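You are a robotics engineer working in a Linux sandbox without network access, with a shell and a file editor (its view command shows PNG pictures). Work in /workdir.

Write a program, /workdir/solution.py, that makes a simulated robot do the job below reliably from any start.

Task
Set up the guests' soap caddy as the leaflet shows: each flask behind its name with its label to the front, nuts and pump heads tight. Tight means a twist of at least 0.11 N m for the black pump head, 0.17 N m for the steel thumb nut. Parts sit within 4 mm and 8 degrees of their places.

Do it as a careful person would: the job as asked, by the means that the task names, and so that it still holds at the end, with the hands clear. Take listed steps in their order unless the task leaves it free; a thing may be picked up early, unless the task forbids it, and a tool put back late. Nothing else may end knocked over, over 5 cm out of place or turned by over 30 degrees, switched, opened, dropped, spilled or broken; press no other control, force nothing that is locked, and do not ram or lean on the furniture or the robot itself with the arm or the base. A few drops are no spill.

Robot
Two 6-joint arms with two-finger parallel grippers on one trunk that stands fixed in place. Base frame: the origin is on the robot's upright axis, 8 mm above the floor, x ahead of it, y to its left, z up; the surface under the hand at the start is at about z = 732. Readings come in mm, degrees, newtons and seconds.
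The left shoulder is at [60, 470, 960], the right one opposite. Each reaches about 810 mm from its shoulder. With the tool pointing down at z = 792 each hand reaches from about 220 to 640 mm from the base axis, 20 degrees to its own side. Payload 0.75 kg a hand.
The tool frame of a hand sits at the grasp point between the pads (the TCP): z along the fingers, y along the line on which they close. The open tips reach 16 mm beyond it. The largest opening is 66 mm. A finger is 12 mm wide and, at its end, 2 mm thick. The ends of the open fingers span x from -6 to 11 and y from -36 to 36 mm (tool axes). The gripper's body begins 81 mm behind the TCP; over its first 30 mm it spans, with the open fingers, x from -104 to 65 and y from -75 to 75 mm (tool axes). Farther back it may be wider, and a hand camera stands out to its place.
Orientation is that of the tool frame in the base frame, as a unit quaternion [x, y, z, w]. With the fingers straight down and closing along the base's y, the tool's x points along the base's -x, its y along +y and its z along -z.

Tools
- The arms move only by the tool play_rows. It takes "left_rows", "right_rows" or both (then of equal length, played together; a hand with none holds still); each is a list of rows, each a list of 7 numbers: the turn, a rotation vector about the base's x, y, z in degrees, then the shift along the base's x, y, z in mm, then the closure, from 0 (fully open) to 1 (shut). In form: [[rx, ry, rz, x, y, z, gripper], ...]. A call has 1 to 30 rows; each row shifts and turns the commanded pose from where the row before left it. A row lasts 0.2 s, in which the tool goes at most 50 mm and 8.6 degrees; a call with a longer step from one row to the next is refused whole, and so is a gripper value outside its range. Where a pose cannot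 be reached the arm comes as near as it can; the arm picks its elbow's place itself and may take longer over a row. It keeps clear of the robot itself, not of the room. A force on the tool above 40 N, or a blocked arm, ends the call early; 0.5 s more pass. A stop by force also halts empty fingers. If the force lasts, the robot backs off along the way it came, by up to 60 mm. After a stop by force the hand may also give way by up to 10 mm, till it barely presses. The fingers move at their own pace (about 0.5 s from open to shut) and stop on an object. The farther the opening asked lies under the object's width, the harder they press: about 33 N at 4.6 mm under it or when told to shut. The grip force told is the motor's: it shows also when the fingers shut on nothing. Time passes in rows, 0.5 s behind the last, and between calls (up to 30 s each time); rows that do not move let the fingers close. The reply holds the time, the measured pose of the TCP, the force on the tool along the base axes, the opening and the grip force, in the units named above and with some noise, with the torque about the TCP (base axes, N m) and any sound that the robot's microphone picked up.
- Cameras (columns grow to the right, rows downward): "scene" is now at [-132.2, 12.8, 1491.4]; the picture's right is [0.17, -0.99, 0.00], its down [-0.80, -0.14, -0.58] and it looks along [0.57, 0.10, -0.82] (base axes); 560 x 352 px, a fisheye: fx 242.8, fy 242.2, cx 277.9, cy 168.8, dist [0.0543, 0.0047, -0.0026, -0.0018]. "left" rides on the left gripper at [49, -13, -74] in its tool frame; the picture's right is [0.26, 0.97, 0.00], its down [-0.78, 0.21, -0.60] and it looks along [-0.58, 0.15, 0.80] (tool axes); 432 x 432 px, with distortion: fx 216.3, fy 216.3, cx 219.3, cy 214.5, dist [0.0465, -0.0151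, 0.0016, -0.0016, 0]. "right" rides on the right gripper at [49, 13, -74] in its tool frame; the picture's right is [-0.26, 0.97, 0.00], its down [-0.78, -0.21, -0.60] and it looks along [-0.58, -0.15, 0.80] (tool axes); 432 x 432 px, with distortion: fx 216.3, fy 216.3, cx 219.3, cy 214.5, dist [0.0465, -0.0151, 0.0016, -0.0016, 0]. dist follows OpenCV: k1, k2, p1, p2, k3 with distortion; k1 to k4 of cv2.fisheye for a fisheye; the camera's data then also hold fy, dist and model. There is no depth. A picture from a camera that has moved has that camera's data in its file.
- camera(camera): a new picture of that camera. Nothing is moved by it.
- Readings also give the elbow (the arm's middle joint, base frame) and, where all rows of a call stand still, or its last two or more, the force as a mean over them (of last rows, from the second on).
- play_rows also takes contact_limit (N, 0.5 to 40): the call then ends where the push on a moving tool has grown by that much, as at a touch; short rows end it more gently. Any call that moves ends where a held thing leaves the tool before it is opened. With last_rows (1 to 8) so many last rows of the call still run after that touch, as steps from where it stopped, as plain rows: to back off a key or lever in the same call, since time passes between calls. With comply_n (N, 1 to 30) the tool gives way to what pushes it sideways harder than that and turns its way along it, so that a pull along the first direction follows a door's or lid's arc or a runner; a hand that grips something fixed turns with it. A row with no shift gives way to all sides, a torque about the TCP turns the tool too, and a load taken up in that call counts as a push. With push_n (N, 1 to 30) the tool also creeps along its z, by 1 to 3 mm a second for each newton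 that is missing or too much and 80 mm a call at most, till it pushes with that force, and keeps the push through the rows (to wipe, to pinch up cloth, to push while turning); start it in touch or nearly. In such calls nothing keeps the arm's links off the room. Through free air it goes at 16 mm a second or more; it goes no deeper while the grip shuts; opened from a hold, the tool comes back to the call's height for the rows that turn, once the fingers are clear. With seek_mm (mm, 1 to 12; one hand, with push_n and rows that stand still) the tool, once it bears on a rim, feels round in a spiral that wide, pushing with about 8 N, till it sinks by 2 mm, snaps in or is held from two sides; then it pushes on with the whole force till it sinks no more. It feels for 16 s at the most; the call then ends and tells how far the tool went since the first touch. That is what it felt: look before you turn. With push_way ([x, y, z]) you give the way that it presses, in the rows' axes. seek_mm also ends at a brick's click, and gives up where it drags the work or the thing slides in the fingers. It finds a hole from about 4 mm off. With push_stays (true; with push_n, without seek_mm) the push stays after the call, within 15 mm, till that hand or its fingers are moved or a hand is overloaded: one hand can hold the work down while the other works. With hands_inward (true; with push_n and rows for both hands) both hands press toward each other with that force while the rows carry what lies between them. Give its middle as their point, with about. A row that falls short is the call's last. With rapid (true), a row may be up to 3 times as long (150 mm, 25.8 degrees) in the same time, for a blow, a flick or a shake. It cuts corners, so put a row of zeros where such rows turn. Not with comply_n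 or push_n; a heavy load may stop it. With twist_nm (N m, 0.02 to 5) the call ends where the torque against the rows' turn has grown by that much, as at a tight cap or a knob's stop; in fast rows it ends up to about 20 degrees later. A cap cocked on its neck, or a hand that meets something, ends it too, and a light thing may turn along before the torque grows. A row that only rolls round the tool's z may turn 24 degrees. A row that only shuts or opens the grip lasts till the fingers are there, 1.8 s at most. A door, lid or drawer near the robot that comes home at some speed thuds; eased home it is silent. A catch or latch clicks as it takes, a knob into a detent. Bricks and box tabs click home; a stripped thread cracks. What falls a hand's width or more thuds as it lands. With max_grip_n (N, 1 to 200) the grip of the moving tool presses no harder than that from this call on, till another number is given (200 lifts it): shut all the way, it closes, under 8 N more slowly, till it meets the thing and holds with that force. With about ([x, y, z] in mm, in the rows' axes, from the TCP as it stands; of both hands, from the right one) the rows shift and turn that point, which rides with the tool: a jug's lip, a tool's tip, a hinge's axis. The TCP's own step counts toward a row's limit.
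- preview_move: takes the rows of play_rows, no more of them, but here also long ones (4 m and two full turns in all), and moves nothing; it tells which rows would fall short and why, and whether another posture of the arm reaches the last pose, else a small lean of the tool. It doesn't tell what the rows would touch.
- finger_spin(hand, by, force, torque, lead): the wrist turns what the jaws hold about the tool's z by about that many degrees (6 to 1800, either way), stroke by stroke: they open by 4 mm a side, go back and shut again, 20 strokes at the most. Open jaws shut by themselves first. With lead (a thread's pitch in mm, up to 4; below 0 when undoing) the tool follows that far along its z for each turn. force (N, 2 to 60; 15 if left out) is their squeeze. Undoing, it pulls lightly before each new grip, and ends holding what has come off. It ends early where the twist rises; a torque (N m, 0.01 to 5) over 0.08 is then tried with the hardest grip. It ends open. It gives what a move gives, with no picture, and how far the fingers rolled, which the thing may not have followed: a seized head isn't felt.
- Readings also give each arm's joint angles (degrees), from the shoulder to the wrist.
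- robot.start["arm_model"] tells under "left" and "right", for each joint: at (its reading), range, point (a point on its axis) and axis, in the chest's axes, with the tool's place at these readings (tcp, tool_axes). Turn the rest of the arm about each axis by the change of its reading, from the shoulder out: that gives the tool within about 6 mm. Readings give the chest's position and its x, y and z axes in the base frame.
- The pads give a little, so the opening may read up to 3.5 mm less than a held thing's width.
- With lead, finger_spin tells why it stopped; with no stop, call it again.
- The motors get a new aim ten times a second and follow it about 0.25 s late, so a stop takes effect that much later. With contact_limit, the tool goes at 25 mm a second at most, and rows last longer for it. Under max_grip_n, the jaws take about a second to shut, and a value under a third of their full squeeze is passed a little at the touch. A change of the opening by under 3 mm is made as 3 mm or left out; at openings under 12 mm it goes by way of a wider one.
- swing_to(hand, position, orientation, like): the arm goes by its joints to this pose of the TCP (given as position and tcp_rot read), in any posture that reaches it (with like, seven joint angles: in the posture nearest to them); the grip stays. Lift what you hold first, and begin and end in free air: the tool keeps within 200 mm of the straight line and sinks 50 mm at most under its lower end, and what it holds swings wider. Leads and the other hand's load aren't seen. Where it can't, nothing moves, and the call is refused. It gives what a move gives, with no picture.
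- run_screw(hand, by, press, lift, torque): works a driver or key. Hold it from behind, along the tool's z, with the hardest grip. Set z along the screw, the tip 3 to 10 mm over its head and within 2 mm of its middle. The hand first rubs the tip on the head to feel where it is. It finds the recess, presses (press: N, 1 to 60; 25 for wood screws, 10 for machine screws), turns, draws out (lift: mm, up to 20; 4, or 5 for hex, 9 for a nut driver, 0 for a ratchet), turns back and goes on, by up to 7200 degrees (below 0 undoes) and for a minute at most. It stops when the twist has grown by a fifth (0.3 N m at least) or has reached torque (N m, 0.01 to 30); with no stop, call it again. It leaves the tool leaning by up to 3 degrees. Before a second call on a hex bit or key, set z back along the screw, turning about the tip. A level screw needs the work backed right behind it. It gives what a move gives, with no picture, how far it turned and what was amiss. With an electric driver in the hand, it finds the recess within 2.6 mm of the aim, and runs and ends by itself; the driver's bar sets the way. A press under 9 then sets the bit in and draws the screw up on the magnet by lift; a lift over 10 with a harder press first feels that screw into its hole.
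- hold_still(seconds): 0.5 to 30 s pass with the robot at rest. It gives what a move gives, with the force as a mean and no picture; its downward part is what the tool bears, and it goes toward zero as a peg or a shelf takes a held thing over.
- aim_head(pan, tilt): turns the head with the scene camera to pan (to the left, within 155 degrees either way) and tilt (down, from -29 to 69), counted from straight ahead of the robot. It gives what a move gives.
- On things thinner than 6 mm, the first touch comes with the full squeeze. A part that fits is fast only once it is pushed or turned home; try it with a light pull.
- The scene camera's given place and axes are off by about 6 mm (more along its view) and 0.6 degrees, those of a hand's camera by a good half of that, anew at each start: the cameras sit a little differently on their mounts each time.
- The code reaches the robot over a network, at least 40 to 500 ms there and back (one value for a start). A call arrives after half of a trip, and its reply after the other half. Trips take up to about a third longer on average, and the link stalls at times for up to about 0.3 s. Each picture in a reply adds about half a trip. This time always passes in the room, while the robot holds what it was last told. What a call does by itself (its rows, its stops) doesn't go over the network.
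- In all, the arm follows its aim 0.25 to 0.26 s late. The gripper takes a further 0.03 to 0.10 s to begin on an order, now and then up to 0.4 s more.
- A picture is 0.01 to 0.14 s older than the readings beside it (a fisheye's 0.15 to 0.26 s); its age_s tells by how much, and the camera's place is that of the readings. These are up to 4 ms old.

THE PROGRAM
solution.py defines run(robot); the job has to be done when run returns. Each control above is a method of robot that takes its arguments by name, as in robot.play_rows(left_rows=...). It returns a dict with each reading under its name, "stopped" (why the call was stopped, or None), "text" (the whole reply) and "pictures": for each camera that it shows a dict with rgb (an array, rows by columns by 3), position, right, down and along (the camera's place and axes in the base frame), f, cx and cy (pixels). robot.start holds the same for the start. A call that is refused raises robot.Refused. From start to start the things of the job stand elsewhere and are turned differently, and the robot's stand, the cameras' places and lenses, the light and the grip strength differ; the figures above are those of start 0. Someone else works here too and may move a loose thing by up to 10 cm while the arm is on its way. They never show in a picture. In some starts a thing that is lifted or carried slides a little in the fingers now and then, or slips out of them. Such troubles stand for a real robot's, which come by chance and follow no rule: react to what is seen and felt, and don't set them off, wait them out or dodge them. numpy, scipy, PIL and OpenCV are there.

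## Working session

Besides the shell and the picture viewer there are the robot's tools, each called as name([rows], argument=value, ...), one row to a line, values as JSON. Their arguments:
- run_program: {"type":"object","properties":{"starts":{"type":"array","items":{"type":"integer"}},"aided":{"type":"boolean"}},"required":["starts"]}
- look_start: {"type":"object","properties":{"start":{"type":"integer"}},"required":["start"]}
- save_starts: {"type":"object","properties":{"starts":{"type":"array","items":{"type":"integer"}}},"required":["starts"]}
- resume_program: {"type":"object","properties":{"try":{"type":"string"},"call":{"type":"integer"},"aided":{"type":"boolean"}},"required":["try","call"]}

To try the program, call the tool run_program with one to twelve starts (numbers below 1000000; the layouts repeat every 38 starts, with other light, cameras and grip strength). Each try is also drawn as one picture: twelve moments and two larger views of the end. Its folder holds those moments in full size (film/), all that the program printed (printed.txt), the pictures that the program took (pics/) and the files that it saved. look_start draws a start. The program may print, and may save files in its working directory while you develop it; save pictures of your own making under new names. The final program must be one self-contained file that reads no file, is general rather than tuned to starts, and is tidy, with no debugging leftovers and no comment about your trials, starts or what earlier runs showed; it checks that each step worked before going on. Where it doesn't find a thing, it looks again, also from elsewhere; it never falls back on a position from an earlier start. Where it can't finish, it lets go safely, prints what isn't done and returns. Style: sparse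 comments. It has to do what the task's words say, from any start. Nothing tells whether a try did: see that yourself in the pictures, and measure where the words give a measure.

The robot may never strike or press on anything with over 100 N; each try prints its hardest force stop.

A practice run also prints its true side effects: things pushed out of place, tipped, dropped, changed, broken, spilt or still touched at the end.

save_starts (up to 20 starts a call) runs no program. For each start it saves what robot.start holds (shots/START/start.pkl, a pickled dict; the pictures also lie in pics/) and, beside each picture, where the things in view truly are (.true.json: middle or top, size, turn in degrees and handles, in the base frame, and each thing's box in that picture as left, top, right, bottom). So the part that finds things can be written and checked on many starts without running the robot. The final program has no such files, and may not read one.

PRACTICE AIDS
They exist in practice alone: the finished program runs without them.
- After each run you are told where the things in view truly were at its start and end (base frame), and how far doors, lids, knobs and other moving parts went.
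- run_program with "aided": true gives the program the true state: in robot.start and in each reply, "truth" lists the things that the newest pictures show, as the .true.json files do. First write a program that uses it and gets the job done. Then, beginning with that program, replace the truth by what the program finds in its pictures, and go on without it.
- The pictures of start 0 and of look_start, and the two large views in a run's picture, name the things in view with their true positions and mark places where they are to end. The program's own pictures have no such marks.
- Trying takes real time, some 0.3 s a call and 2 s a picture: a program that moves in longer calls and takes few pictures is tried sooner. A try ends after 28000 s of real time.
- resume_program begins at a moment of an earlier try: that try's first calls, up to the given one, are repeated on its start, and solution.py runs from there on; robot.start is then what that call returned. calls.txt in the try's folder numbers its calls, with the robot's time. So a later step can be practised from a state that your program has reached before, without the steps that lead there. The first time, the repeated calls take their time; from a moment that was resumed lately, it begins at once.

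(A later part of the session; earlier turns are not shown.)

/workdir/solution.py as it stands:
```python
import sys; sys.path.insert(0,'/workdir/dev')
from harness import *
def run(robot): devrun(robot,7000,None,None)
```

run_program(starts=[451,452,453,454,455,457,458,459,460,461,462,463], aided=true)

```text
start 451: the program ran to its end; ended at 847 s after 476 calls; force stops 0; side effects: none; picture: runs/071_start451/film.png
truly, at the start (base frame, mm): black bottle caddy middle [392.0, -10.0, 812.0], turned -91.0 degrees; steel drip dish middle [519.0, 20.0, 746.0], turned -114.0 degrees; teal shampoo flask middle [356.0, 336.0, 810.0], turned 30.0 degrees; pink conditioner flask middle [419.0, 459.0, 810.0], turned -35.0 degrees; orange shower gel flask middle [428.0, 178.0, 810.0], turned -104.0 degrees; silver lock plate middle [247.0, -15.0, 756.0], turned -75.0 degrees; steel thumb nut middle [435.0, -186.0, 747.0], turned 129.0 degrees; steel thumb nut middle [355.0, -300.0, 747.0], turned -11.0 degrees; black pump head middle [423.0, -274.0, 828.0], turned -82.0 degrees; black pump head middle [432.0, -335.0, 828.0], turned -82.0 degrees; black pump head middle [441.0, -397.0, 828.0], turned -82.0 degrees; grey plate rest middle [247.0, -15.0, 746.0], turned -75.0 degrees; grey drying stand middle [439.0, -334.0, 796.0], turned -82.0 degrees
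truly, at the end (base frame, mm): black bottle caddy middle [393.0, -8.0, 812.0], turned -91.0 degrees; steel drip dish middle [362.0, -9.0, 756.0], turned -91.0 degrees; teal shampoo flask middle [421.0, 52.0, 820.0], turned -92.0 degrees; pink conditioner flask middle [419.0, -9.0, 820.0], turned -91.0 degrees; orange shower gel flask middle [417.0, -71.0, 820.0], turned -92.0 degrees; silver lock plate middle [417.0, -10.0, 873.0], turned -91.0 degrees; steel thumb nut middle [526.0, -162.0, 749.0], turned -145.0 degrees; steel thumb nut middle [355.0, -300.0, 747.0], turned -11.0 degrees; black pump head middle [423.0, -274.0, 828.0], turned -82.0 degrees; black pump head middle [432.0, -335.0, 828.0], turned -82.0 degrees; black pump head middle [441.0, -397.0, 828.0], turned -82.0 degrees; grey drying stand middle [439.0, -334.0, 796.0], turned -82.0 degrees
266 !! [278] stopped in row 9 (right hand): the held thing left the tool; the commanded pose i
266 left thumb nut: the second nut did not come along
306 left thumb nut: the nut or its place is not to be seen
345 right thumb nut: the second nut did not come along
370 right thumb nut: the second nut is not in the hand as it was
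383 left thumb nut: the second nut is not in the hand as it was
391 right thumb nut: the second nut is not in the hand as it was
441 Not done: left thumb nut, right thumb nut, P teal flask, P pink flask, P orange flask
pecks 5 moves 7 cpu 99 di te pi or lo nu[  39.7  110.4 -135. ]/0 nu[ 180.6  -58.1 -137. ]/0 pu[203.4  16.4 -24. ]/9 pu[264.3  26.5 -24. ]/9 pu[326.1  36.5 -24. ]/9

start 452: the program ran to its end; ended at 2073 s after 1046 calls; force stops 0; side effects: none; picture: runs/071_start452/film.png
truly, at the start (base frame, mm): black bottle caddy middle [417.0, 27.0, 822.0], turned -89.0 degrees; steel drip dish middle [554.0, 308.0, 756.0], turned 65.0 degrees; teal shampoo flask middle [431.0, 326.0, 820.0], turned -109.0 degrees; pink conditioner flask middle [525.0, 449.0, 820.0], turned -116.0 degrees; orange shower gel flask middle [331.0, 259.0, 820.0], turned 41.0 degrees; silver lock plate middle [239.0, 15.0, 766.0], turned -93.0 degrees; steel thumb nut middle [443.0, -138.0, 757.0], turned -40.0 degrees; steel thumb nut middle [347.0, -292.0, 757.0], turned -5.0 degrees; black pump head middle [426.0, -210.0, 838.0], turned -86.0 degrees; black pump head middle [430.0, -271.0, 838.0], turned -86.0 degrees; black pump head middle [434.0, -333.0, 838.0], turned -86.0 degrees; grey plate rest middle [239.0, 15.0, 756.0], turned -93.0 degrees; grey drying stand middle [437.0, -271.0, 806.0], turned -86.0 degrees
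truly, at the end (base frame, mm): black bottle caddy middle [420.0, 25.0, 822.0], turned -89.0 degrees; steel drip dish middle [391.0, 23.0, 766.0], turned -89.0 degrees; teal shampoo flask middle [444.0, 87.0, 830.0], turned -91.0 degrees; pink conditioner flask middle [446.0, 26.0, 830.0], turned -90.0 degrees; orange shower gel flask middle [447.0, -37.0, 830.0], turned -91.0 degrees; silver lock plate middle [445.0, 25.0, 883.0], turned 91.0 degrees; black pump head middle [437.0, 87.0, 862.0], turned -88.0 degrees; black pump head middle [439.0, 26.0, 862.0], turned -91.0 degrees; black pump head middle [439.0, -36.0, 862.0], turned -92.0 degrees; grey drying stand middle [436.0, -271.0, 806.0], turned -87.0 degrees
1038 The caddy is set up.
pecks 11 moves 11 cpu 104 di te pi or lo nu pu pu pu

start 453: the program ran to its end; ended at 2624 s after 1427 calls; force stops 0; side effects: none; picture: runs/071_start453/film.png
truly, at the start (base frame, mm): black bottle caddy middle [496.0, 18.0, 803.0], turned -107.0 degrees; steel drip dish middle [377.0, 308.0, 737.0], turned -160.0 degrees; teal shampoo flask middle [644.0, 301.0, 801.0], turned -104.0 degrees; pink conditioner flask middle [463.0, 415.0, 801.0], turned 131.0 degrees; orange shower gel flask middle [598.0, 213.0, 801.0], turned -76.0 degrees; silver lock plate middle [362.0, 15.0, 747.0], turned -93.0 degrees; steel thumb nut middle [305.0, -190.0, 738.0], turned -8.0 degrees; steel thumb nut middle [277.0, -227.0, 738.0], turned -93.0 degrees; black pump head middle [387.0, -236.0, 819.0], turned -123.0 degrees; black pump head middle [331.0, -277.0, 757.0], turned 73.0 degrees; black pump head middle [320.0, -340.0, 819.0], turned -123.0 degrees; grey plate rest middle [362.0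, 15.0, 737.0], turned -93.0 degrees; grey drying stand middle [360.0, -292.0, 787.0], turned -123.0 degrees
truly, at the end (base frame, mm): black bottle caddy middle [500.0, 23.0, 803.0], turned -109.0 degrees; steel drip dish middle [472.0, 34.0, 747.0], turned -109.0 degrees; teal shampoo flask middle [544.0, 74.0, 811.0], turned -111.0 degrees; pink conditioner flask middle [524.0, 16.0, 811.0], turned -110.0 degrees; orange shower gel flask middle [503.0, -44.0, 811.0], turned -111.0 degrees; silver lock plate middle [524.0, 16.0, 864.0], turned -109.0 degrees; black pump head middle [537.0, 76.0, 843.0], turned -111.0 degrees; black pump head middle [497.0, -40.0, 843.0], turned -121.0 degrees; black pump head middle [517.0, 18.0, 843.0], turned -110.0 degrees; grey drying stand middle [360.0, -292.0, 787.0], turned -123.0 degrees
32 !! [46] stopped in row 28 (left hand): the held thing left the tool; the commanded pose is
32 drip dish: stopped in row 28 (left hand): the held thing left the tool; the commanded pose
946 P pink flask: the hand does not get to the first pump
1421 The caddy is set up.
pecks 13 moves 13 cpu 146 di te pi or lo nu nu pu pu[-1.5 -0.6  0. ]/-12 pu

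start 454: the program ran to its end; ended at 2823 s after 1250 calls; force stops 0; side effects: none; picture: runs/071_start454/film.png
truly, at the start (base frame, mm): black bottle caddy middle [439.0, 45.0, 814.0], turned -77.0 degrees; steel drip dish middle [283.0, 285.0, 748.0], turned 175.0 degrees; teal shampoo flask middle [436.0, 337.0, 812.0], turned -100.0 degrees; pink conditioner flask middle [444.0, 448.0, 812.0], turned -105.0 degrees; orange shower gel flask middle [448.0, 243.0, 812.0], turned -93.0 degrees; silver lock plate middle [271.0, 5.0, 758.0], turned -73.0 degrees; steel thumb nut middle [456.0, -213.0, 749.0], turned -58.0 degrees; steel thumb nut middle [387.0, -266.0, 749.0], turned -19.0 degrees; black pump head middle [530.0, -163.0, 830.0], turned -73.0 degrees; black pump head middle [549.0, -222.0, 830.0], turned -73.0 degrees; black pump head middle [567.0, -282.0, 830.0], turned -73.0 degrees; grey plate rest middle [271.0, 5.0, 748.0], turned -73.0 degrees; grey drying stand middle [555.0, -220.0, 798.0], turned -73.0 degrees
truly, at the end (base frame, mm): black bottle caddy middle [438.0, 42.0, 814.0], turned -79.0 degrees; steel drip dish middle [409.0, 36.0, 758.0], turned -79.0 degrees; teal shampoo flask middle [451.0, 108.0, 822.0], turned -81.0 degrees; pink conditioner flask middle [463.0, 46.0, 822.0], turned -80.0 degrees; orange shower gel flask middle [474.0, -14.0, 822.0], turned -82.0 degrees; silver lock plate middle [461.0, 47.0, 875.0], turned 101.0 degrees; black pump head middle [444.0, 107.0, 854.0], turned -80.0 degrees; black pump head middle [456.0, 45.0, 854.0], turned -78.0 degrees; black pump head middle [467.0, -15.0, 854.0], turned -81.0 degrees
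472 !! [515] stopped in row 3 (right hand): the held thing left the tool; the commanded pose i
472 right thumb nut: the first nut is not in the hand as it was
1242 The caddy is set up.
pecks 13 moves 12 cpu 117 di te pi or lo nu nu pu pu pu

start 455: the program ran to its end; ended at 2376 s after 1361 calls; force stops 0; side effects: none; picture: runs/071_start455/film.png
truly, at the start (base frame, mm): black bottle caddy middle [475.0, -91.0, 815.0], turned -116.0 degrees; steel drip dish middle [378.0, 264.0, 749.0], turned -157.0 degrees; teal shampoo flask middle [587.0, 213.0, 813.0], turned -109.0 degrees; pink conditioner flask middle [546.0, 352.0, 813.0], turned -66.0 degrees; orange shower gel flask middle [632.0, 78.0, 813.0], turned 91.0 degrees; silver lock plate middle [288.0, -57.0, 759.0], turned -94.0 degrees; steel thumb nut middle [334.0, -254.0, 749.0], turned -86.0 degrees; steel thumb nut middle [362.0, -327.0, 749.0], turned -111.0 degrees; black pump head middle [514.0, -296.0, 831.0], turned -95.0 degrees; black pump head middle [479.0, -371.0, 765.0], turned -178.0 degrees; black pump head middle [504.0, -420.0, 831.0], turned -95.0 degrees; grey drying stand middle [516.0, -359.0, 799.0], turned -95.0 degrees; red rubber buffer middle [456.0, 963.0, 751.0], turned -98.0 degrees; grey plate rest middle [288.0, -57.0, 749.0], turned -94.0 degrees
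truly, at the end (base frame, mm): black bottle caddy middle [466.0, -92.0, 815.0], turned -115.0 degrees; steel drip dish middle [438.0, -80.0, 759.0], turned 65.0 degrees; teal shampoo flask middle [516.0, -47.0, 823.0], turned -117.0 degrees; pink conditioner flask middle [488.0, -104.0, 823.0], turned -115.0 degrees; orange shower gel flask middle [462.0, -159.0, 823.0], turned -117.0 degrees; silver lock plate middle [487.0, -103.0, 876.0], turned 65.0 degrees; black pump head middle [509.0, -44.0, 855.0], turned -117.0 degrees; black pump head middle [456.0, -156.0, 855.0], turned -118.0 degrees; black pump head middle [481.0, -101.0, 855.0], turned -113.0 degrees; grey drying stand middle [517.0, -359.0, 799.0], turned -95.0 degrees
612 right thumb nut: the first nut has not taken on its thread
1352 The caddy is set up.
pecks 24 moves 13 cpu 143 di te pi or lo nu nu pu pu pu

start 457: the program ran to its end; ended at 2230 s after 1211 calls; force stops 0; side effects: none; picture: runs/071_start457/film.png
truly, at the start (base frame, mm): black bottle caddy middle [442.0, -67.0, 819.0], turned -101.0 degrees; steel drip dish middle [362.0, 272.0, 753.0], turned -57.0 degrees; teal shampoo flask middle [488.0, 312.0, 817.0], turned 44.0 degrees; pink conditioner flask middle [435.0, 406.0, 817.0], turned -102.0 degrees; orange shower gel flask middle [504.0, 148.0, 817.0], turned 33.0 degrees; silver lock plate middle [275.0, -57.0, 763.0], turned -68.0 degrees; steel thumb nut middle [417.0, -247.0, 754.0], turned -73.0 degrees; black pump head middle [587.0, -176.0, 835.0], turned -102.0 degrees; black pump head middle [574.0, -236.0, 835.0], turned -102.0 degrees; black pump head middle [561.0, -297.0, 835.0], turned -102.0 degrees; grey plate rest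 middle [275.0, -57.0, 753.0], turned -68.0 degrees; soap caddy leaflet middle [729.0, 97.0, 879.0], turned -112.0 degrees; grey drying stand middle [581.0, -238.0, 803.0], turned -102.0 degrees
truly, at the end (base frame, mm): black bottle caddy middle [444.0, -71.0, 819.0], turned -100.0 degrees; steel drip dish middle [414.0, -67.0, 763.0], turned -100.0 degrees; teal shampoo flask middle [480.0, -15.0, 827.0], turned -102.0 degrees; pink conditioner flask middle [469.0, -76.0, 827.0], turned -102.0 degrees; orange shower gel flask middle [458.0, -137.0, 827.0], turned -102.0 degrees; silver lock plate middle [468.0, -76.0, 880.0], turned -100.0 degrees; black pump head middle [473.0, -13.0, 859.0], turned -103.0 degrees; black pump head middle [462.0, -74.0, 859.0], turned -101.0 degrees; black pump head middle [451.0, -135.0, 859.0], turned -102.0 degrees
555 right thumb nut: the second nut is not where it was
1202 The caddy is set up.
pecks 12 moves 12 cpu 117 di te pi or lo nu nu pu pu pu

start 458: the program ran to its end; ended at 2362 s after 1295 calls; force stops 0; side effects: none; picture: runs/071_start458/film.png
truly, at the start (base frame, mm): black bottle caddy middle [434.0, 149.0, 819.0], turned -91.0 degrees; steel drip dish middle [269.0, 597.0, 753.0], turned -8.0 degrees; teal shampoo flask middle [480.0, 420.0, 817.0], turned -55.0 degrees; pink conditioner flask middle [346.0, 472.0, 817.0], turned -54.0 degrees; orange shower gel flask middle [341.0, 323.0, 817.0], turned -94.0 degrees; silver lock plate middle [258.0, 136.0, 763.0], turned -101.0 degrees; steel thumb nut middle [355.0, -84.0, 753.0], turned -107.0 degrees; steel thumb nut middle [474.0, -65.0, 753.0], turned -51.0 degrees; black pump head middle [595.0, -36.0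, 835.0], turned -102.0 degrees; black pump head middle [582.0, -96.0, 835.0], turned -102.0 degrees; black pump head middle [569.0, -157.0, 835.0], turned -102.0 degrees; grey drying stand middle [589.0, -98.0, 803.0], turned -102.0 degrees; soap caddy leaflet middle [673.0, 478.0, 878.0], turned -83.0 degrees; grey plate rest middle [258.0, 136.0, 753.0], turned -101.0 degrees
truly, at the end (base frame, mm): black bottle caddy middle [428.0, 149.0, 819.0], turned -93.0 degrees; steel drip dish middle [398.0, 149.0, 763.0], turned 87.0 degrees; teal shampoo flask middle [457.0, 209.0, 827.0], turned -94.0 degrees; pink conditioner flask middle [453.0, 147.0, 827.0], turned -95.0 degrees; orange shower gel flask middle [450.0, 85.0, 827.0], turned -95.0 degrees; silver lock plate middle [453.0, 147.0, 880.0], turned 86.0 degrees; steel thumb nut middle [447.0, 36.0, 890.0], turned -121.0 degrees; black pump head middle [450.0, 210.0, 859.0], turned -97.0 degrees; black pump head middle [446.0, 148.0, 859.0], turned -99.0 degrees; black pump head middle [447.0, 92.0, 859.0], turned -161.0 degrees; grey plate rest middle [258.0, 136.0, 753.0], turned -101.0 degrees
1071 P orange flask: the first pump is not where it was
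1287 The caddy is set up.
pecks 13 moves 13 cpu 127 di te pi or lo nu pu pu[ 0.1 -0.2  0. ]/-6 pu[-6.1  3.7  0. ]/-68

start 459: the program ran to its end; ended at 2270 s after 1268 calls; force stops 0; side effects: none; picture: runs/071_start459/film.png
truly, at the start (base frame, mm): black bottle caddy middle [442.0, 123.0, 806.0], turned -62.0 degrees; steel drip dish middle [265.0, 388.0, 740.0], turned 99.0 degrees; teal shampoo flask middle [399.0, 403.0, 804.0], turned -112.0 degrees; pink conditioner flask middle [326.0, 531.0, 804.0], turned -143.0 degrees; orange shower gel flask middle [355.0, 314.0, 804.0], turned -83.0 degrees; silver lock plate middle [261.0, 100.0, 750.0], turned -74.0 degrees; steel thumb nut middle [324.0, -74.0, 741.0], turned -45.0 degrees; steel thumb nut middle [417.0, -57.0, 741.0], turned -82.0 degrees; black pump head middle [562.0, -105.0, 822.0], turned -82.0 degrees; black pump head middle [570.0, -166.0, 822.0], turned -82.0 degrees; black pump head middle [579.0, -227.0, 822.0], turned -82.0 degrees; grey drying stand middle [577.0, -165.0, 790.0], turned -82.0 degrees; grey plate rest middle [261.0, 100.0, 740.0], turned -74.0 degrees; soap caddy leaflet middle [642.0, 302.0, 865.0], turned -84.0 degrees
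truly, at the end (base frame, mm): black bottle caddy middle [443.0, 122.0, 806.0], turned -66.0 degrees; steel drip dish middle [416.0, 108.0, 750.0], turned -65.0 degrees; teal shampoo flask middle [440.0, 188.0, 814.0], turned -68.0 degrees; pink conditioner flask middle [466.0, 132.0, 814.0], turned -67.0 degrees; orange shower gel flask middle [492.0, 76.0, 814.0], turned -67.0 degrees; silver lock plate middle [466.0, 132.0, 867.0], turned 115.0 degrees; steel thumb nut middle [512.0, 30.0, 878.0], turned -27.0 degrees; steel thumb nut middle [419.0, 234.0, 878.0], turned -160.0 degrees; black pump head middle [434.0, 186.0, 846.0], turned -69.0 degrees; black pump head middle [459.0, 129.0, 846.0], turned -68.0 degrees; black pump head middle [485.0, 73.0, 846.0], turned -65.0 degrees
1260 The caddy is set up.
pecks 12 moves 12 cpu 116 di te pi or lo nu nu pu pu pu

start 460: the program ran to its end; ended at 1936 s after 1008 calls; force stops 0; side effects: none; picture: runs/071_start460/film.png
truly, at the start (base frame, mm): black bottle caddy middle [415.0, 8.0, 810.0], turned -74.0 degrees; steel drip dish middle [337.0, 338.0, 744.0], turned -99.0 degrees; teal shampoo flask middle [514.0, 197.0, 808.0], turned -97.0 degrees; pink conditioner flask middle [452.0, 298.0, 808.0], turned 95.0 degrees; orange shower gel flask middle [424.0, 204.0, 808.0], turned 28.0 degrees; silver lock plate middle [251.0, 21.0, 754.0], turned -104.0 degrees; steel thumb nut middle [304.0, -217.0, 745.0], turned -136.0 degrees; steel thumb nut middle [413.0, -330.0, 745.0], turned -102.0 degrees; black pump head middle [546.0, -212.0, 826.0], turned -115.0 degrees; black pump head middle [520.0, -268.0, 826.0], turned -115.0 degrees; black pump head middle [494.0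, -324.0, 826.0], turned -115.0 degrees; grey plate rest middle [251.0, 21.0, 744.0], turned -104.0 degrees; soap caddy leaflet middle [694.0, 186.0, 869.0], turned -101.0 degrees; grey drying stand middle [526.0, -271.0, 794.0], turned -115.0 degrees
truly, at the end (base frame, mm): black bottle caddy middle [418.0, 7.0, 810.0], turned -74.0 degrees; steel drip dish middle [390.0, -2.0, 754.0], turned -74.0 degrees; teal shampoo flask middle [425.0, 74.0, 818.0], turned -76.0 degrees; pink conditioner flask middle [442.0, 14.0, 818.0], turned -75.0 degrees; orange shower gel flask middle [459.0, -45.0, 818.0], turned -75.0 degrees; silver lock plate middle [442.0, 14.0, 871.0], turned -73.0 degrees; black pump head middle [418.0, 72.0, 850.0], turned -77.0 degrees; black pump head middle [435.0, 12.0, 850.0], turned -73.0 degrees; black pump head middle [452.0, -47.0, 850.0], turned -74.0 degrees; grey drying stand middle [526.0, -272.0, 794.0], turned -115.0 degrees
1002 The caddy is set up.
pecks 10 moves 10 cpu 101 di te pi or lo nu pu pu pu

start 461: the program ran to its end; ended at 2416 s after 1304 calls; force stops 0; side effects: none; picture: runs/071_start461/film.png
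truly, at the start (base frame, mm): black bottle caddy middle [434.0, -70.0, 803.0], turned -116.0 degrees; steel drip dish middle [372.0, 385.0, 737.0], turned -102.0 degrees; teal shampoo flask middle [586.0, 91.0, 801.0], turned -116.0 degrees; pink conditioner flask middle [573.0, 184.0, 801.0], turned 165.0 degrees; orange shower gel flask middle [414.0, 123.0, 801.0], turned 163.0 degrees; silver lock plate middle [229.0, -47.0, 747.0], turned -80.0 degrees; steel thumb nut middle [319.0, -289.0, 738.0], turned 86.0 degrees; steel thumb nut middle [195.0, -232.0, 738.0], turned -131.0 degrees; black pump head middle [410.0, -307.0, 819.0], turned -76.0 degrees; black pump head middle [425.0, -368.0, 819.0], turned -76.0 degrees; black pump head middle [440.0, -428.0, 819.0], turned -76.0 degrees; grey plate rest middle [229.0, -47.0, 737.0], turned -80.0 degrees; grey drying stand middle [432.0, -366.0, 787.0], turned -76.0 degrees; soap caddy leaflet middle [759.0, 136.0, 863.0], turned -106.0 degrees
truly, at the end (base frame, mm): black bottle caddy middle [435.0, -72.0, 803.0], turned -119.0 degrees; steel drip dish middle [408.0, -57.0, 747.0], turned -119.0 degrees; teal shampoo flask middle [486.0, -29.0, 811.0], turned -121.0 degrees; pink conditioner flask middle [457.0, -84.0, 811.0], turned -120.0 degrees; orange shower gel flask middle [427.0, -138.0, 811.0], turned -120.0 degrees; silver lock plate middle [456.0, -82.0, 864.0], turned 61.0 degrees; steel thumb nut middle [403.0, -182.0, 875.0], turned 159.0 degrees; black pump head middle [480.0, -25.0, 843.0], turned -120.0 degrees; black pump head middle [451.0, -80.0, 843.0], turned -119.0 degrees; black pump head middle [421.0, -134.0, 843.0], turned -120.0 degrees; grey drying stand middle [431.0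, -366.0, 787.0], turned -76.0 degrees
603 right thumb nut: the plate is not where it was
1297 The caddy is set up.
pecks 15 moves 13 cpu 121 di te pi or lo nu nu pu pu pu

start 462: the program ran to its end; ended at 3063 s after 1417 calls; force stops 0; side effects: none; picture: runs/071_start462/film.png
truly, at the start (base frame, mm): black bottle caddy middle [514.0, 2.0, 808.0], turned -86.0 degrees; steel drip dish middle [329.0, 273.0, 742.0], turned 81.0 degrees; teal shampoo flask middle [625.0, 320.0, 806.0], turned -102.0 degrees; pink conditioner flask middle [483.0, 367.0, 806.0], turned 54.0 degrees; orange shower gel flask middle [593.0, 195.0, 806.0], turned -75.0 degrees; silver lock plate middle [324.0, 18.0, 752.0], turned -117.0 degrees; steel thumb nut middle [333.0, -142.0, 742.0], turned -107.0 degrees; steel thumb nut middle [400.0, -275.0, 742.0], turned -129.0 degrees; black pump head middle [498.0, -248.0, 824.0], turned -71.0 degrees; black pump head middle [518.0, -307.0, 824.0], turned -71.0 degrees; black pump head middle [537.0, -393.0, 755.0], turned -100.0 degrees; grey plate rest middle [324.0, 18.0, 742.0], turned -117.0 degrees; grey drying stand middle [525.0, -305.0, 792.0], turned -71.0 degrees
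truly, at the end (base frame, mm): black bottle caddy middle [511.0, 2.0, 808.0], turned -89.0 degrees; steel drip dish middle [479.0, 2.0, 752.0], turned -89.0 degrees; teal shampoo flask middle [534.0, 65.0, 816.0], turned -91.0 degrees; pink conditioner flask middle [536.0, 3.0, 816.0], turned -90.0 degrees; orange shower gel flask middle [537.0, -59.0, 816.0], turned -91.0 degrees; silver lock plate middle [535.0, 4.0, 869.0], turned -89.0 degrees; black pump head middle [528.0, 68.0, 848.0], turned -115.0 degrees; black pump head middle [529.0, 2.0, 848.0], turned -86.0 degrees; black pump head middle [530.0, -59.0, 848.0], turned -93.0 degrees; grey drying stand middle [526.0, -305.0, 792.0], turned -71.0 degrees
32 drip dish: the dish is not where it was
500 !! [513] stopped in row 5 (right hand): the held thing left the tool; the commanded pose i
500 right thumb nut: the first nut did not come along
1411 The caddy is set up.
pecks 12 moves 13 cpu 150 di te pi or lo nu nu pu[-3.7 -0.1 -0. ]/-26 pu pu

start 463: the program ran to its end; ended at 3891 s after 2100 calls; force stops 0; side effects: none; picture: runs/071_start463/film.png
truly, at the start (base frame, mm): black bottle caddy middle [519.0, 148.0, 813.0], turned -72.0 degrees; steel drip dish middle [386.0, 371.0, 747.0], turned 92.0 degrees; teal shampoo flask middle [562.0, 363.0, 811.0], turned -80.0 degrees; pink conditioner flask middle [343.0, 516.0, 811.0], turned -168.0 degrees; orange shower gel flask middle [473.0, 332.0, 811.0], turned 71.0 degrees; silver lock plate middle [324.0, 141.0, 757.0], turned -77.0 degrees; steel thumb nut middle [430.0, -8.0, 748.0], turned 2.0 degrees; steel thumb nut middle [477.0, -212.0, 748.0], turned -64.0 degrees; black pump head middle [616.0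, -90.0, 829.0], turned -64.0 degrees; black pump head middle [643.0, -145.0, 829.0], turned -64.0 degrees; black pump head middle [670.0, -201.0, 829.0], turned -64.0 degrees; grey plate rest middle [324.0, 141.0, 747.0], turned -77.0 degrees; grey drying stand middle [650.0, -142.0, 797.0], turned -64.0 degrees
truly, at the end (base frame, mm): black bottle caddy middle [522.0, 142.0, 813.0], turned -79.0 degrees; steel drip dish middle [493.0, 135.0, 757.0], turned 101.0 degrees; teal shampoo flask middle [534.0, 208.0, 821.0], turned -79.0 degrees; pink conditioner flask middle [547.0, 147.0, 821.0], turned -81.0 degrees; orange shower gel flask middle [559.0, 86.0, 821.0], turned -81.0 degrees; silver lock plate middle [546.0, 148.0, 874.0], turned 101.0 degrees; steel thumb nut middle [569.0, 37.0, 885.0], turned -168.0 degrees; black pump head middle [527.0, 208.0, 853.0], turned -93.0 degrees; black pump head middle [540.0, 146.0, 854.0], turned -81.0 degrees; black pump head middle [552.0, 84.0, 853.0], turned -78.0 degrees; grey plate rest middle [324.0, 141.0, 747.0], turned -77.0 degrees
530 right thumb nut: the hand does not get to the first nut
820 !! [995] stopped in row 1 (left hand): the held thing left the tool; the commanded pose is
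820 right thumb nut: stopped in row 1 (left hand): the held thing left the tool; the commanded
995 !! [996] stopped in row 1 (left hand): the held thing left the tool; the commanded pose is
1796 P orange flask: the tube of the first pump does not enter the neck
2092 The caddy is set up.
pecks 13 moves 14 cpu 138 di te pi or lo nu pu[-1.8 -0.7  0. ]/-14 pu pu
```

```bash
cd /workdir; ls; wc -l src/*; ls runs | tail -14; cat dev/q.sh; cat dev/mkdev.sh
```

```text
dev
pics
runs
shots
solution.py
src
src_052
src_054
src_057
src_065
src_067
src_070
src_old1
src_old2
src_old3
src_old4
src_old5
start0
   143 src/10_geometry.py
   103 src/20_solids.py
   116 src/25_parts.py
   195 src/30_pictures.py
   149 src/40_world.py
   113 src/45_room.py
   279 src/47_plans.py
   118 src/48_search.py
   329 src/50_arms.py
   177 src/60_finder.py
   335 src/70_skills.py
   208 src/80_job.py
  2265 total
070_start475
070_start486
071_start451
071_start452
071_start453
071_start454
071_start455
071_start457
071_start458
071_start459
071_start460
071_start461
071_start462
071_start463
#!/bin/bash
# q.sh RUN from-regex n [width]
awk "/$2/{f=1} f" ../runs/$1/log.txt | grep -vE "plain" | sed -E 's/(whole|plate|teal f|pink f|orange|stand|first |second|third |caddy) [0-9.\/]+( e\[[^]]*\])? \| //g; s/ +/ /g' | cut -c1-${4:-150} | head -$3
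#!/bin/bash
# mkdev.sh [resume-tuple]
cat > /workdir/solution.py <<EOT
import sys; sys.path.insert(0,'/workdir/dev')
from harness import *
def run(robot): devrun(robot,${2:-7000},${1:-None},${3:-None})
EOT
```

```bash
cd /workdir; cat src/80_job.py
```

```text
# ---------------------------------------------------------------- the job

ATTEMPTS = 6


class Job(Worker):
    def __init__(self, robot):
        super().__init__(robot)
        self.done, self.setbacks = {}, Counter()
        self.surveys, self.surveyed, self.unsure = 0, False, True

    def begin(self):
        for hand, arm in self.arms.items():
            arm.follow([self.world.within_reach(hand, raised(arm.tool, max(1060 - arm.tool[2, 3], 0)))])
            arm.drive(np.linspace(arm.joints, joints_for(hand, park_pose(hand)), 12)[1:])
        self.call("aim_head", pan=0, tilt=50)
        for hand in HANDS:
            self.gauge_camera(hand)

    def survey(self):
        pictures = self.tour((0, 40, -30)[self.surveys % 3])
        self.surveys += 1
        self.take_stock(pictures, [*self.done.values(), *map(self.load, HANDS)])

    def miss(self, name, task):
        """How far a part is from its seat: tilt, yaw, sideways and upward."""
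        pose = inverse(task.local) @ self.world.pose(name, task.holder)
        yaw = 0 if name in NUTS else min(abs(wrap(yaw_of(pose) - k)) for k in task.yaws)
        return vec(tilt_of(pose), yaw, norm(pose[:2, 3]), pose[2, 3])

    def part_for(self, task):
        """The part in the hand or on this seat, else one that stands near, else one that lies."""
        world = self.world
        begun = [k for step in STEPS for k in step if k.title in self.turned and k.title != task.title]
        names = [name for name in task.parts if name not in self.done.values() and not any(self.is_on(name, k) for k in begun)]
        known = [name for name in names if name in world.local and task.holder in world.local]
        name = min(known, default=names[0], key=lambda k: (
            not self.held(k), self.miss(k, task)[0] > 45, self.miss(k, task)[2]))
        if world.parent.get(name) == "table" and (name in PUMPS or name in self.handled.intersection(NUTS)):
            pictures = self.close_ups(apply(world.pose(name), CORNERS[name]), 4, name)
            self.search(pictures, name, BORNE_OUT / 2 if name in NUTS else BORNE_OUT)
        if name in PUMPS and name not in world.local and "stand" in world.local:
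            self.search(self.close_ups(apply(world.pose("stand"), box(SLOTS, (-45, 0, 45), (25,))), 4), name)
        if name not in world.local or task.holder not in world.local:
            raise Setback(f"the {kind(name)} or its place is not to be seen")
        return name

    def is_on(self, name, task):
        return self.world.parent.get(name) == task.holder and self.miss(name, task)[2] < 10

    def perform(self, task):
        world, name, grip = self.world, self.part_for(task), None
        if name in FLASKS and not self.held(name):
            self.find_label(name)
        if name in ASTRAY and world.parent[name] == task.holder and self.sits_right(name, task):
            return name
        if not (self.is_on(name, task) and (task.title in self.turned or np.all(self.miss(name, task) < (4, 7, 3.5, 3)))):
            self.turned.pop(task.title, None)
            self.bring(name, seats_of(task))
            grip = self.held(name)
            if kind(name) not in THREADS:
                self.let_go(name, task.holder)
        if kind(name) in THREADS:
            if grip:
                self.park(other(grip.hand))
            self.leave_on(task.holder, name)
            self.turned.setdefault(task.title, 0)
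            self.screw(name, task, grip)
        if not self.sits_right(name, task):
            raise Setback(f"the {name} does not sit right")
        return name

    def sits_right(self, name, task):
        """Takes a close look at a part on its seat."""
        world, thread = self.world, THREADS.get(kind(name))
        sunk = thread.pitch * thread.angle / 360 if thread else 0
        yaw = yaw_of(world.pose(name, task.holder))
        seat = task.local @ shift(0, 0, -sunk) @ spin(yaw if thread else 90 * round(yaw / 90))
        doubt = (0.4, 0.4, 2, 0.5, 0.5, 1.5) if thread else (1, 0.8, 2, 1.5, 1.5, 1.5)
        limits = (5, 180 if thread else 7, 3.5, (5 if name in NUTS else 3) - sunk)
        world.place(name, seat, doubt, task.holder)
        top = apply(world.pose(name), CORNERS[name][1::2])
        if name in ASTRAY:
            guesses = [seat] + [seat @ astray for astray in ASTRAY[name]]
            seen = self.choose(self.close_ups(top, 3, name), name, task.holder, guesses, (0.4, 0.4, 0.6, 1.2, 1.2, 0.4))
        elif not (seen := any([self.see(hand, name) for hand in HANDS]) and np.all(self.miss(name, task) <= limits)):
            world.loosen(name, doubt)
            seen = self.weigh(self.close_ups(top, 3, name), name) > 0
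        if not seen:
            raise Setback(f"the {name} is not in its place")
        if name in FLASKS:
            self.find_label(name)
        self.trace("left", name, task.holder, task.local)
        if np.any(self.miss(name, task) > limits):
            return False
        play = 1.2 if name in FLASKS else 0.5
        world.pin(name, task.holder, seat, (0.4, 0.4, FREE, play, play, 0.5))
        return True

    def regain(self, hand):
        """After a setback: takes a hand clear, with its part if it still has one that is not stuck."""
        world, arm, name = self.world, self.arms[hand], self.load(hand)
        arm.relax()
        if name and self.has_hold(hand):
            height = apply(world.pose(name, "table"), CORNERS[name])[:, 2].min()
            rise = np.clip(190 - height, 0, lift_from(None, name))
            if not arm.follow([world.within_reach(hand, raised(arm.tool, rise * k / 4), FULL_SPAN) for k in (1, 2, 3, 4)], pace=12):
                if self.find_in_hand(name, hand):
                    return
                self.set_down(name)
        if name:
            world.forget(name)
        if hand in self.grips and (name or Room(world).gaps(bulk_for(FULL_OPENING), arm.tool).min() < 25):
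            self.withdraw(hand)

    def find_in_hand(self, name, hand):
        """Finds out how far a part has swung between the pads. Tells whether it could."""
        world, pictures = self.world, [self.picture(hand)]
        if self.watch(other(hand), name, apply(world.pose(name), CORNERS[name])):
            pictures.append(self.picture(other(hand)))
        kept = world.state()
        swings = (0,) if name in NUTS else (0, -12, 12, -25, 25, -45, 45, -70, 70)
        guesses = [shift(PAD) @ turn(0, swing, 0) @ shift(-PAD) @ world.local[name] for swing in swings]
        found = self.choose(pictures, name, hand, guesses, vec(1.5, 5, 1.5, 4, 0.3, 4) * play_of(name))
        if found:
            world.labels.update(kept["labels"])
        else:
            world.restore(kept)
        return found

    def set_down(self, name):
        planner = Planner(self.world, name, self.held(name))
        places = some(planner.stops(), 200) + some(planner.free_spots(LYING["pump"] * (name in PUMPS)), 200)
        move = planner.direct(places, planner.first)
        if not move.grip:
            raise Setback(f"no place to set the {name} down")
        self.put(name, move.grip.hand, move.holder, move.local)
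        self.let_go(name, move.holder)

    def recover(self):
        """Takes stock anew, unless a part is still in hand and there was a survey last time."""
        for hand in HANDS:
            self.regain(hand)
        loads = [self.load(hand) for hand in HANDS if self.load(hand)]
        self.surveyed = not (loads and self.surveyed)
        if self.surveyed:
            for name in set(loads).difference(PUMPS):
                self.set_down(name)
            self.survey()

    def work(self):
        for step in STEPS:
            while waiting := [task for task in step if task.title not in self.done]:
                if all(self.setbacks[task.title] >= ATTEMPTS for task in waiting):
                    return
                self.attempt(waiting)

    def attempt(self, tasks):
        task = min(tasks, key=lambda task: self.setbacks[task.title])
        try:
            if self.unsure:
                self.recover()
                self.unsure = False
            task = min((task for task in tasks if self.setbacks[task.title] < ATTEMPTS), key=self.precedence)
            self.done[task.title] = self.perform(task)
            self.finished(task)
        except (Setback, self.robot.Refused) as setback:
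            print(f"Setback at the {task.title}: {setback}")
            self.setbacks[task.title] += 1
            self.unsure = True

    def precedence(self, task):
        """A part in the hand comes first. Seats are filled from the side that is far from the loose parts."""
        world = self.world
        loose = [world.pose(name)[:3, 3] for name in world.things()
                 if kind(name) == kind(task.parts[0]) and name not in self.done.values()]
        far = norm((world.pose(task.holder) @ task.local)[:3, 3] - np.mean(loose, axis=0)) if loose and task.holder in world.local else 0
        return not any(map(self.held, task.parts)), self.setbacks[task.title] // 2, -far

    def lay_down(self, name):
        """Lowers a part on the spot until something bears it."""
        self.arms[self.world.parent[name]].play([vec(0, 0, 0, 0, 0, -12)] * 30, contact_limit=TOUCH + 3)
        self.let_go(name, "table")

    def finish(self):
        """Leaves both hands empty and clear of the work."""
        for release, hand in itertools.product((self.set_down, self.set_down, self.lay_down), HANDS):
            try:
                if release == self.set_down:
                    self.regain(hand)
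                if self.load(hand):
                    release(self.load(hand))
                self.park(hand)
            except (Setback, self.robot.Refused) as setback:
                print(setback)
        undone = [task.title for step in STEPS for task in step if task.title not in self.done]
        print("Not done: " + ", ".join(undone) if undone else "The caddy is set up.")


def run(robot):
    job = Job(robot)
    try:
        job.begin()
        job.work()
    except (Setback, robot.Refused) as setback:
        print(setback)
    finally:
        job.finish()
```

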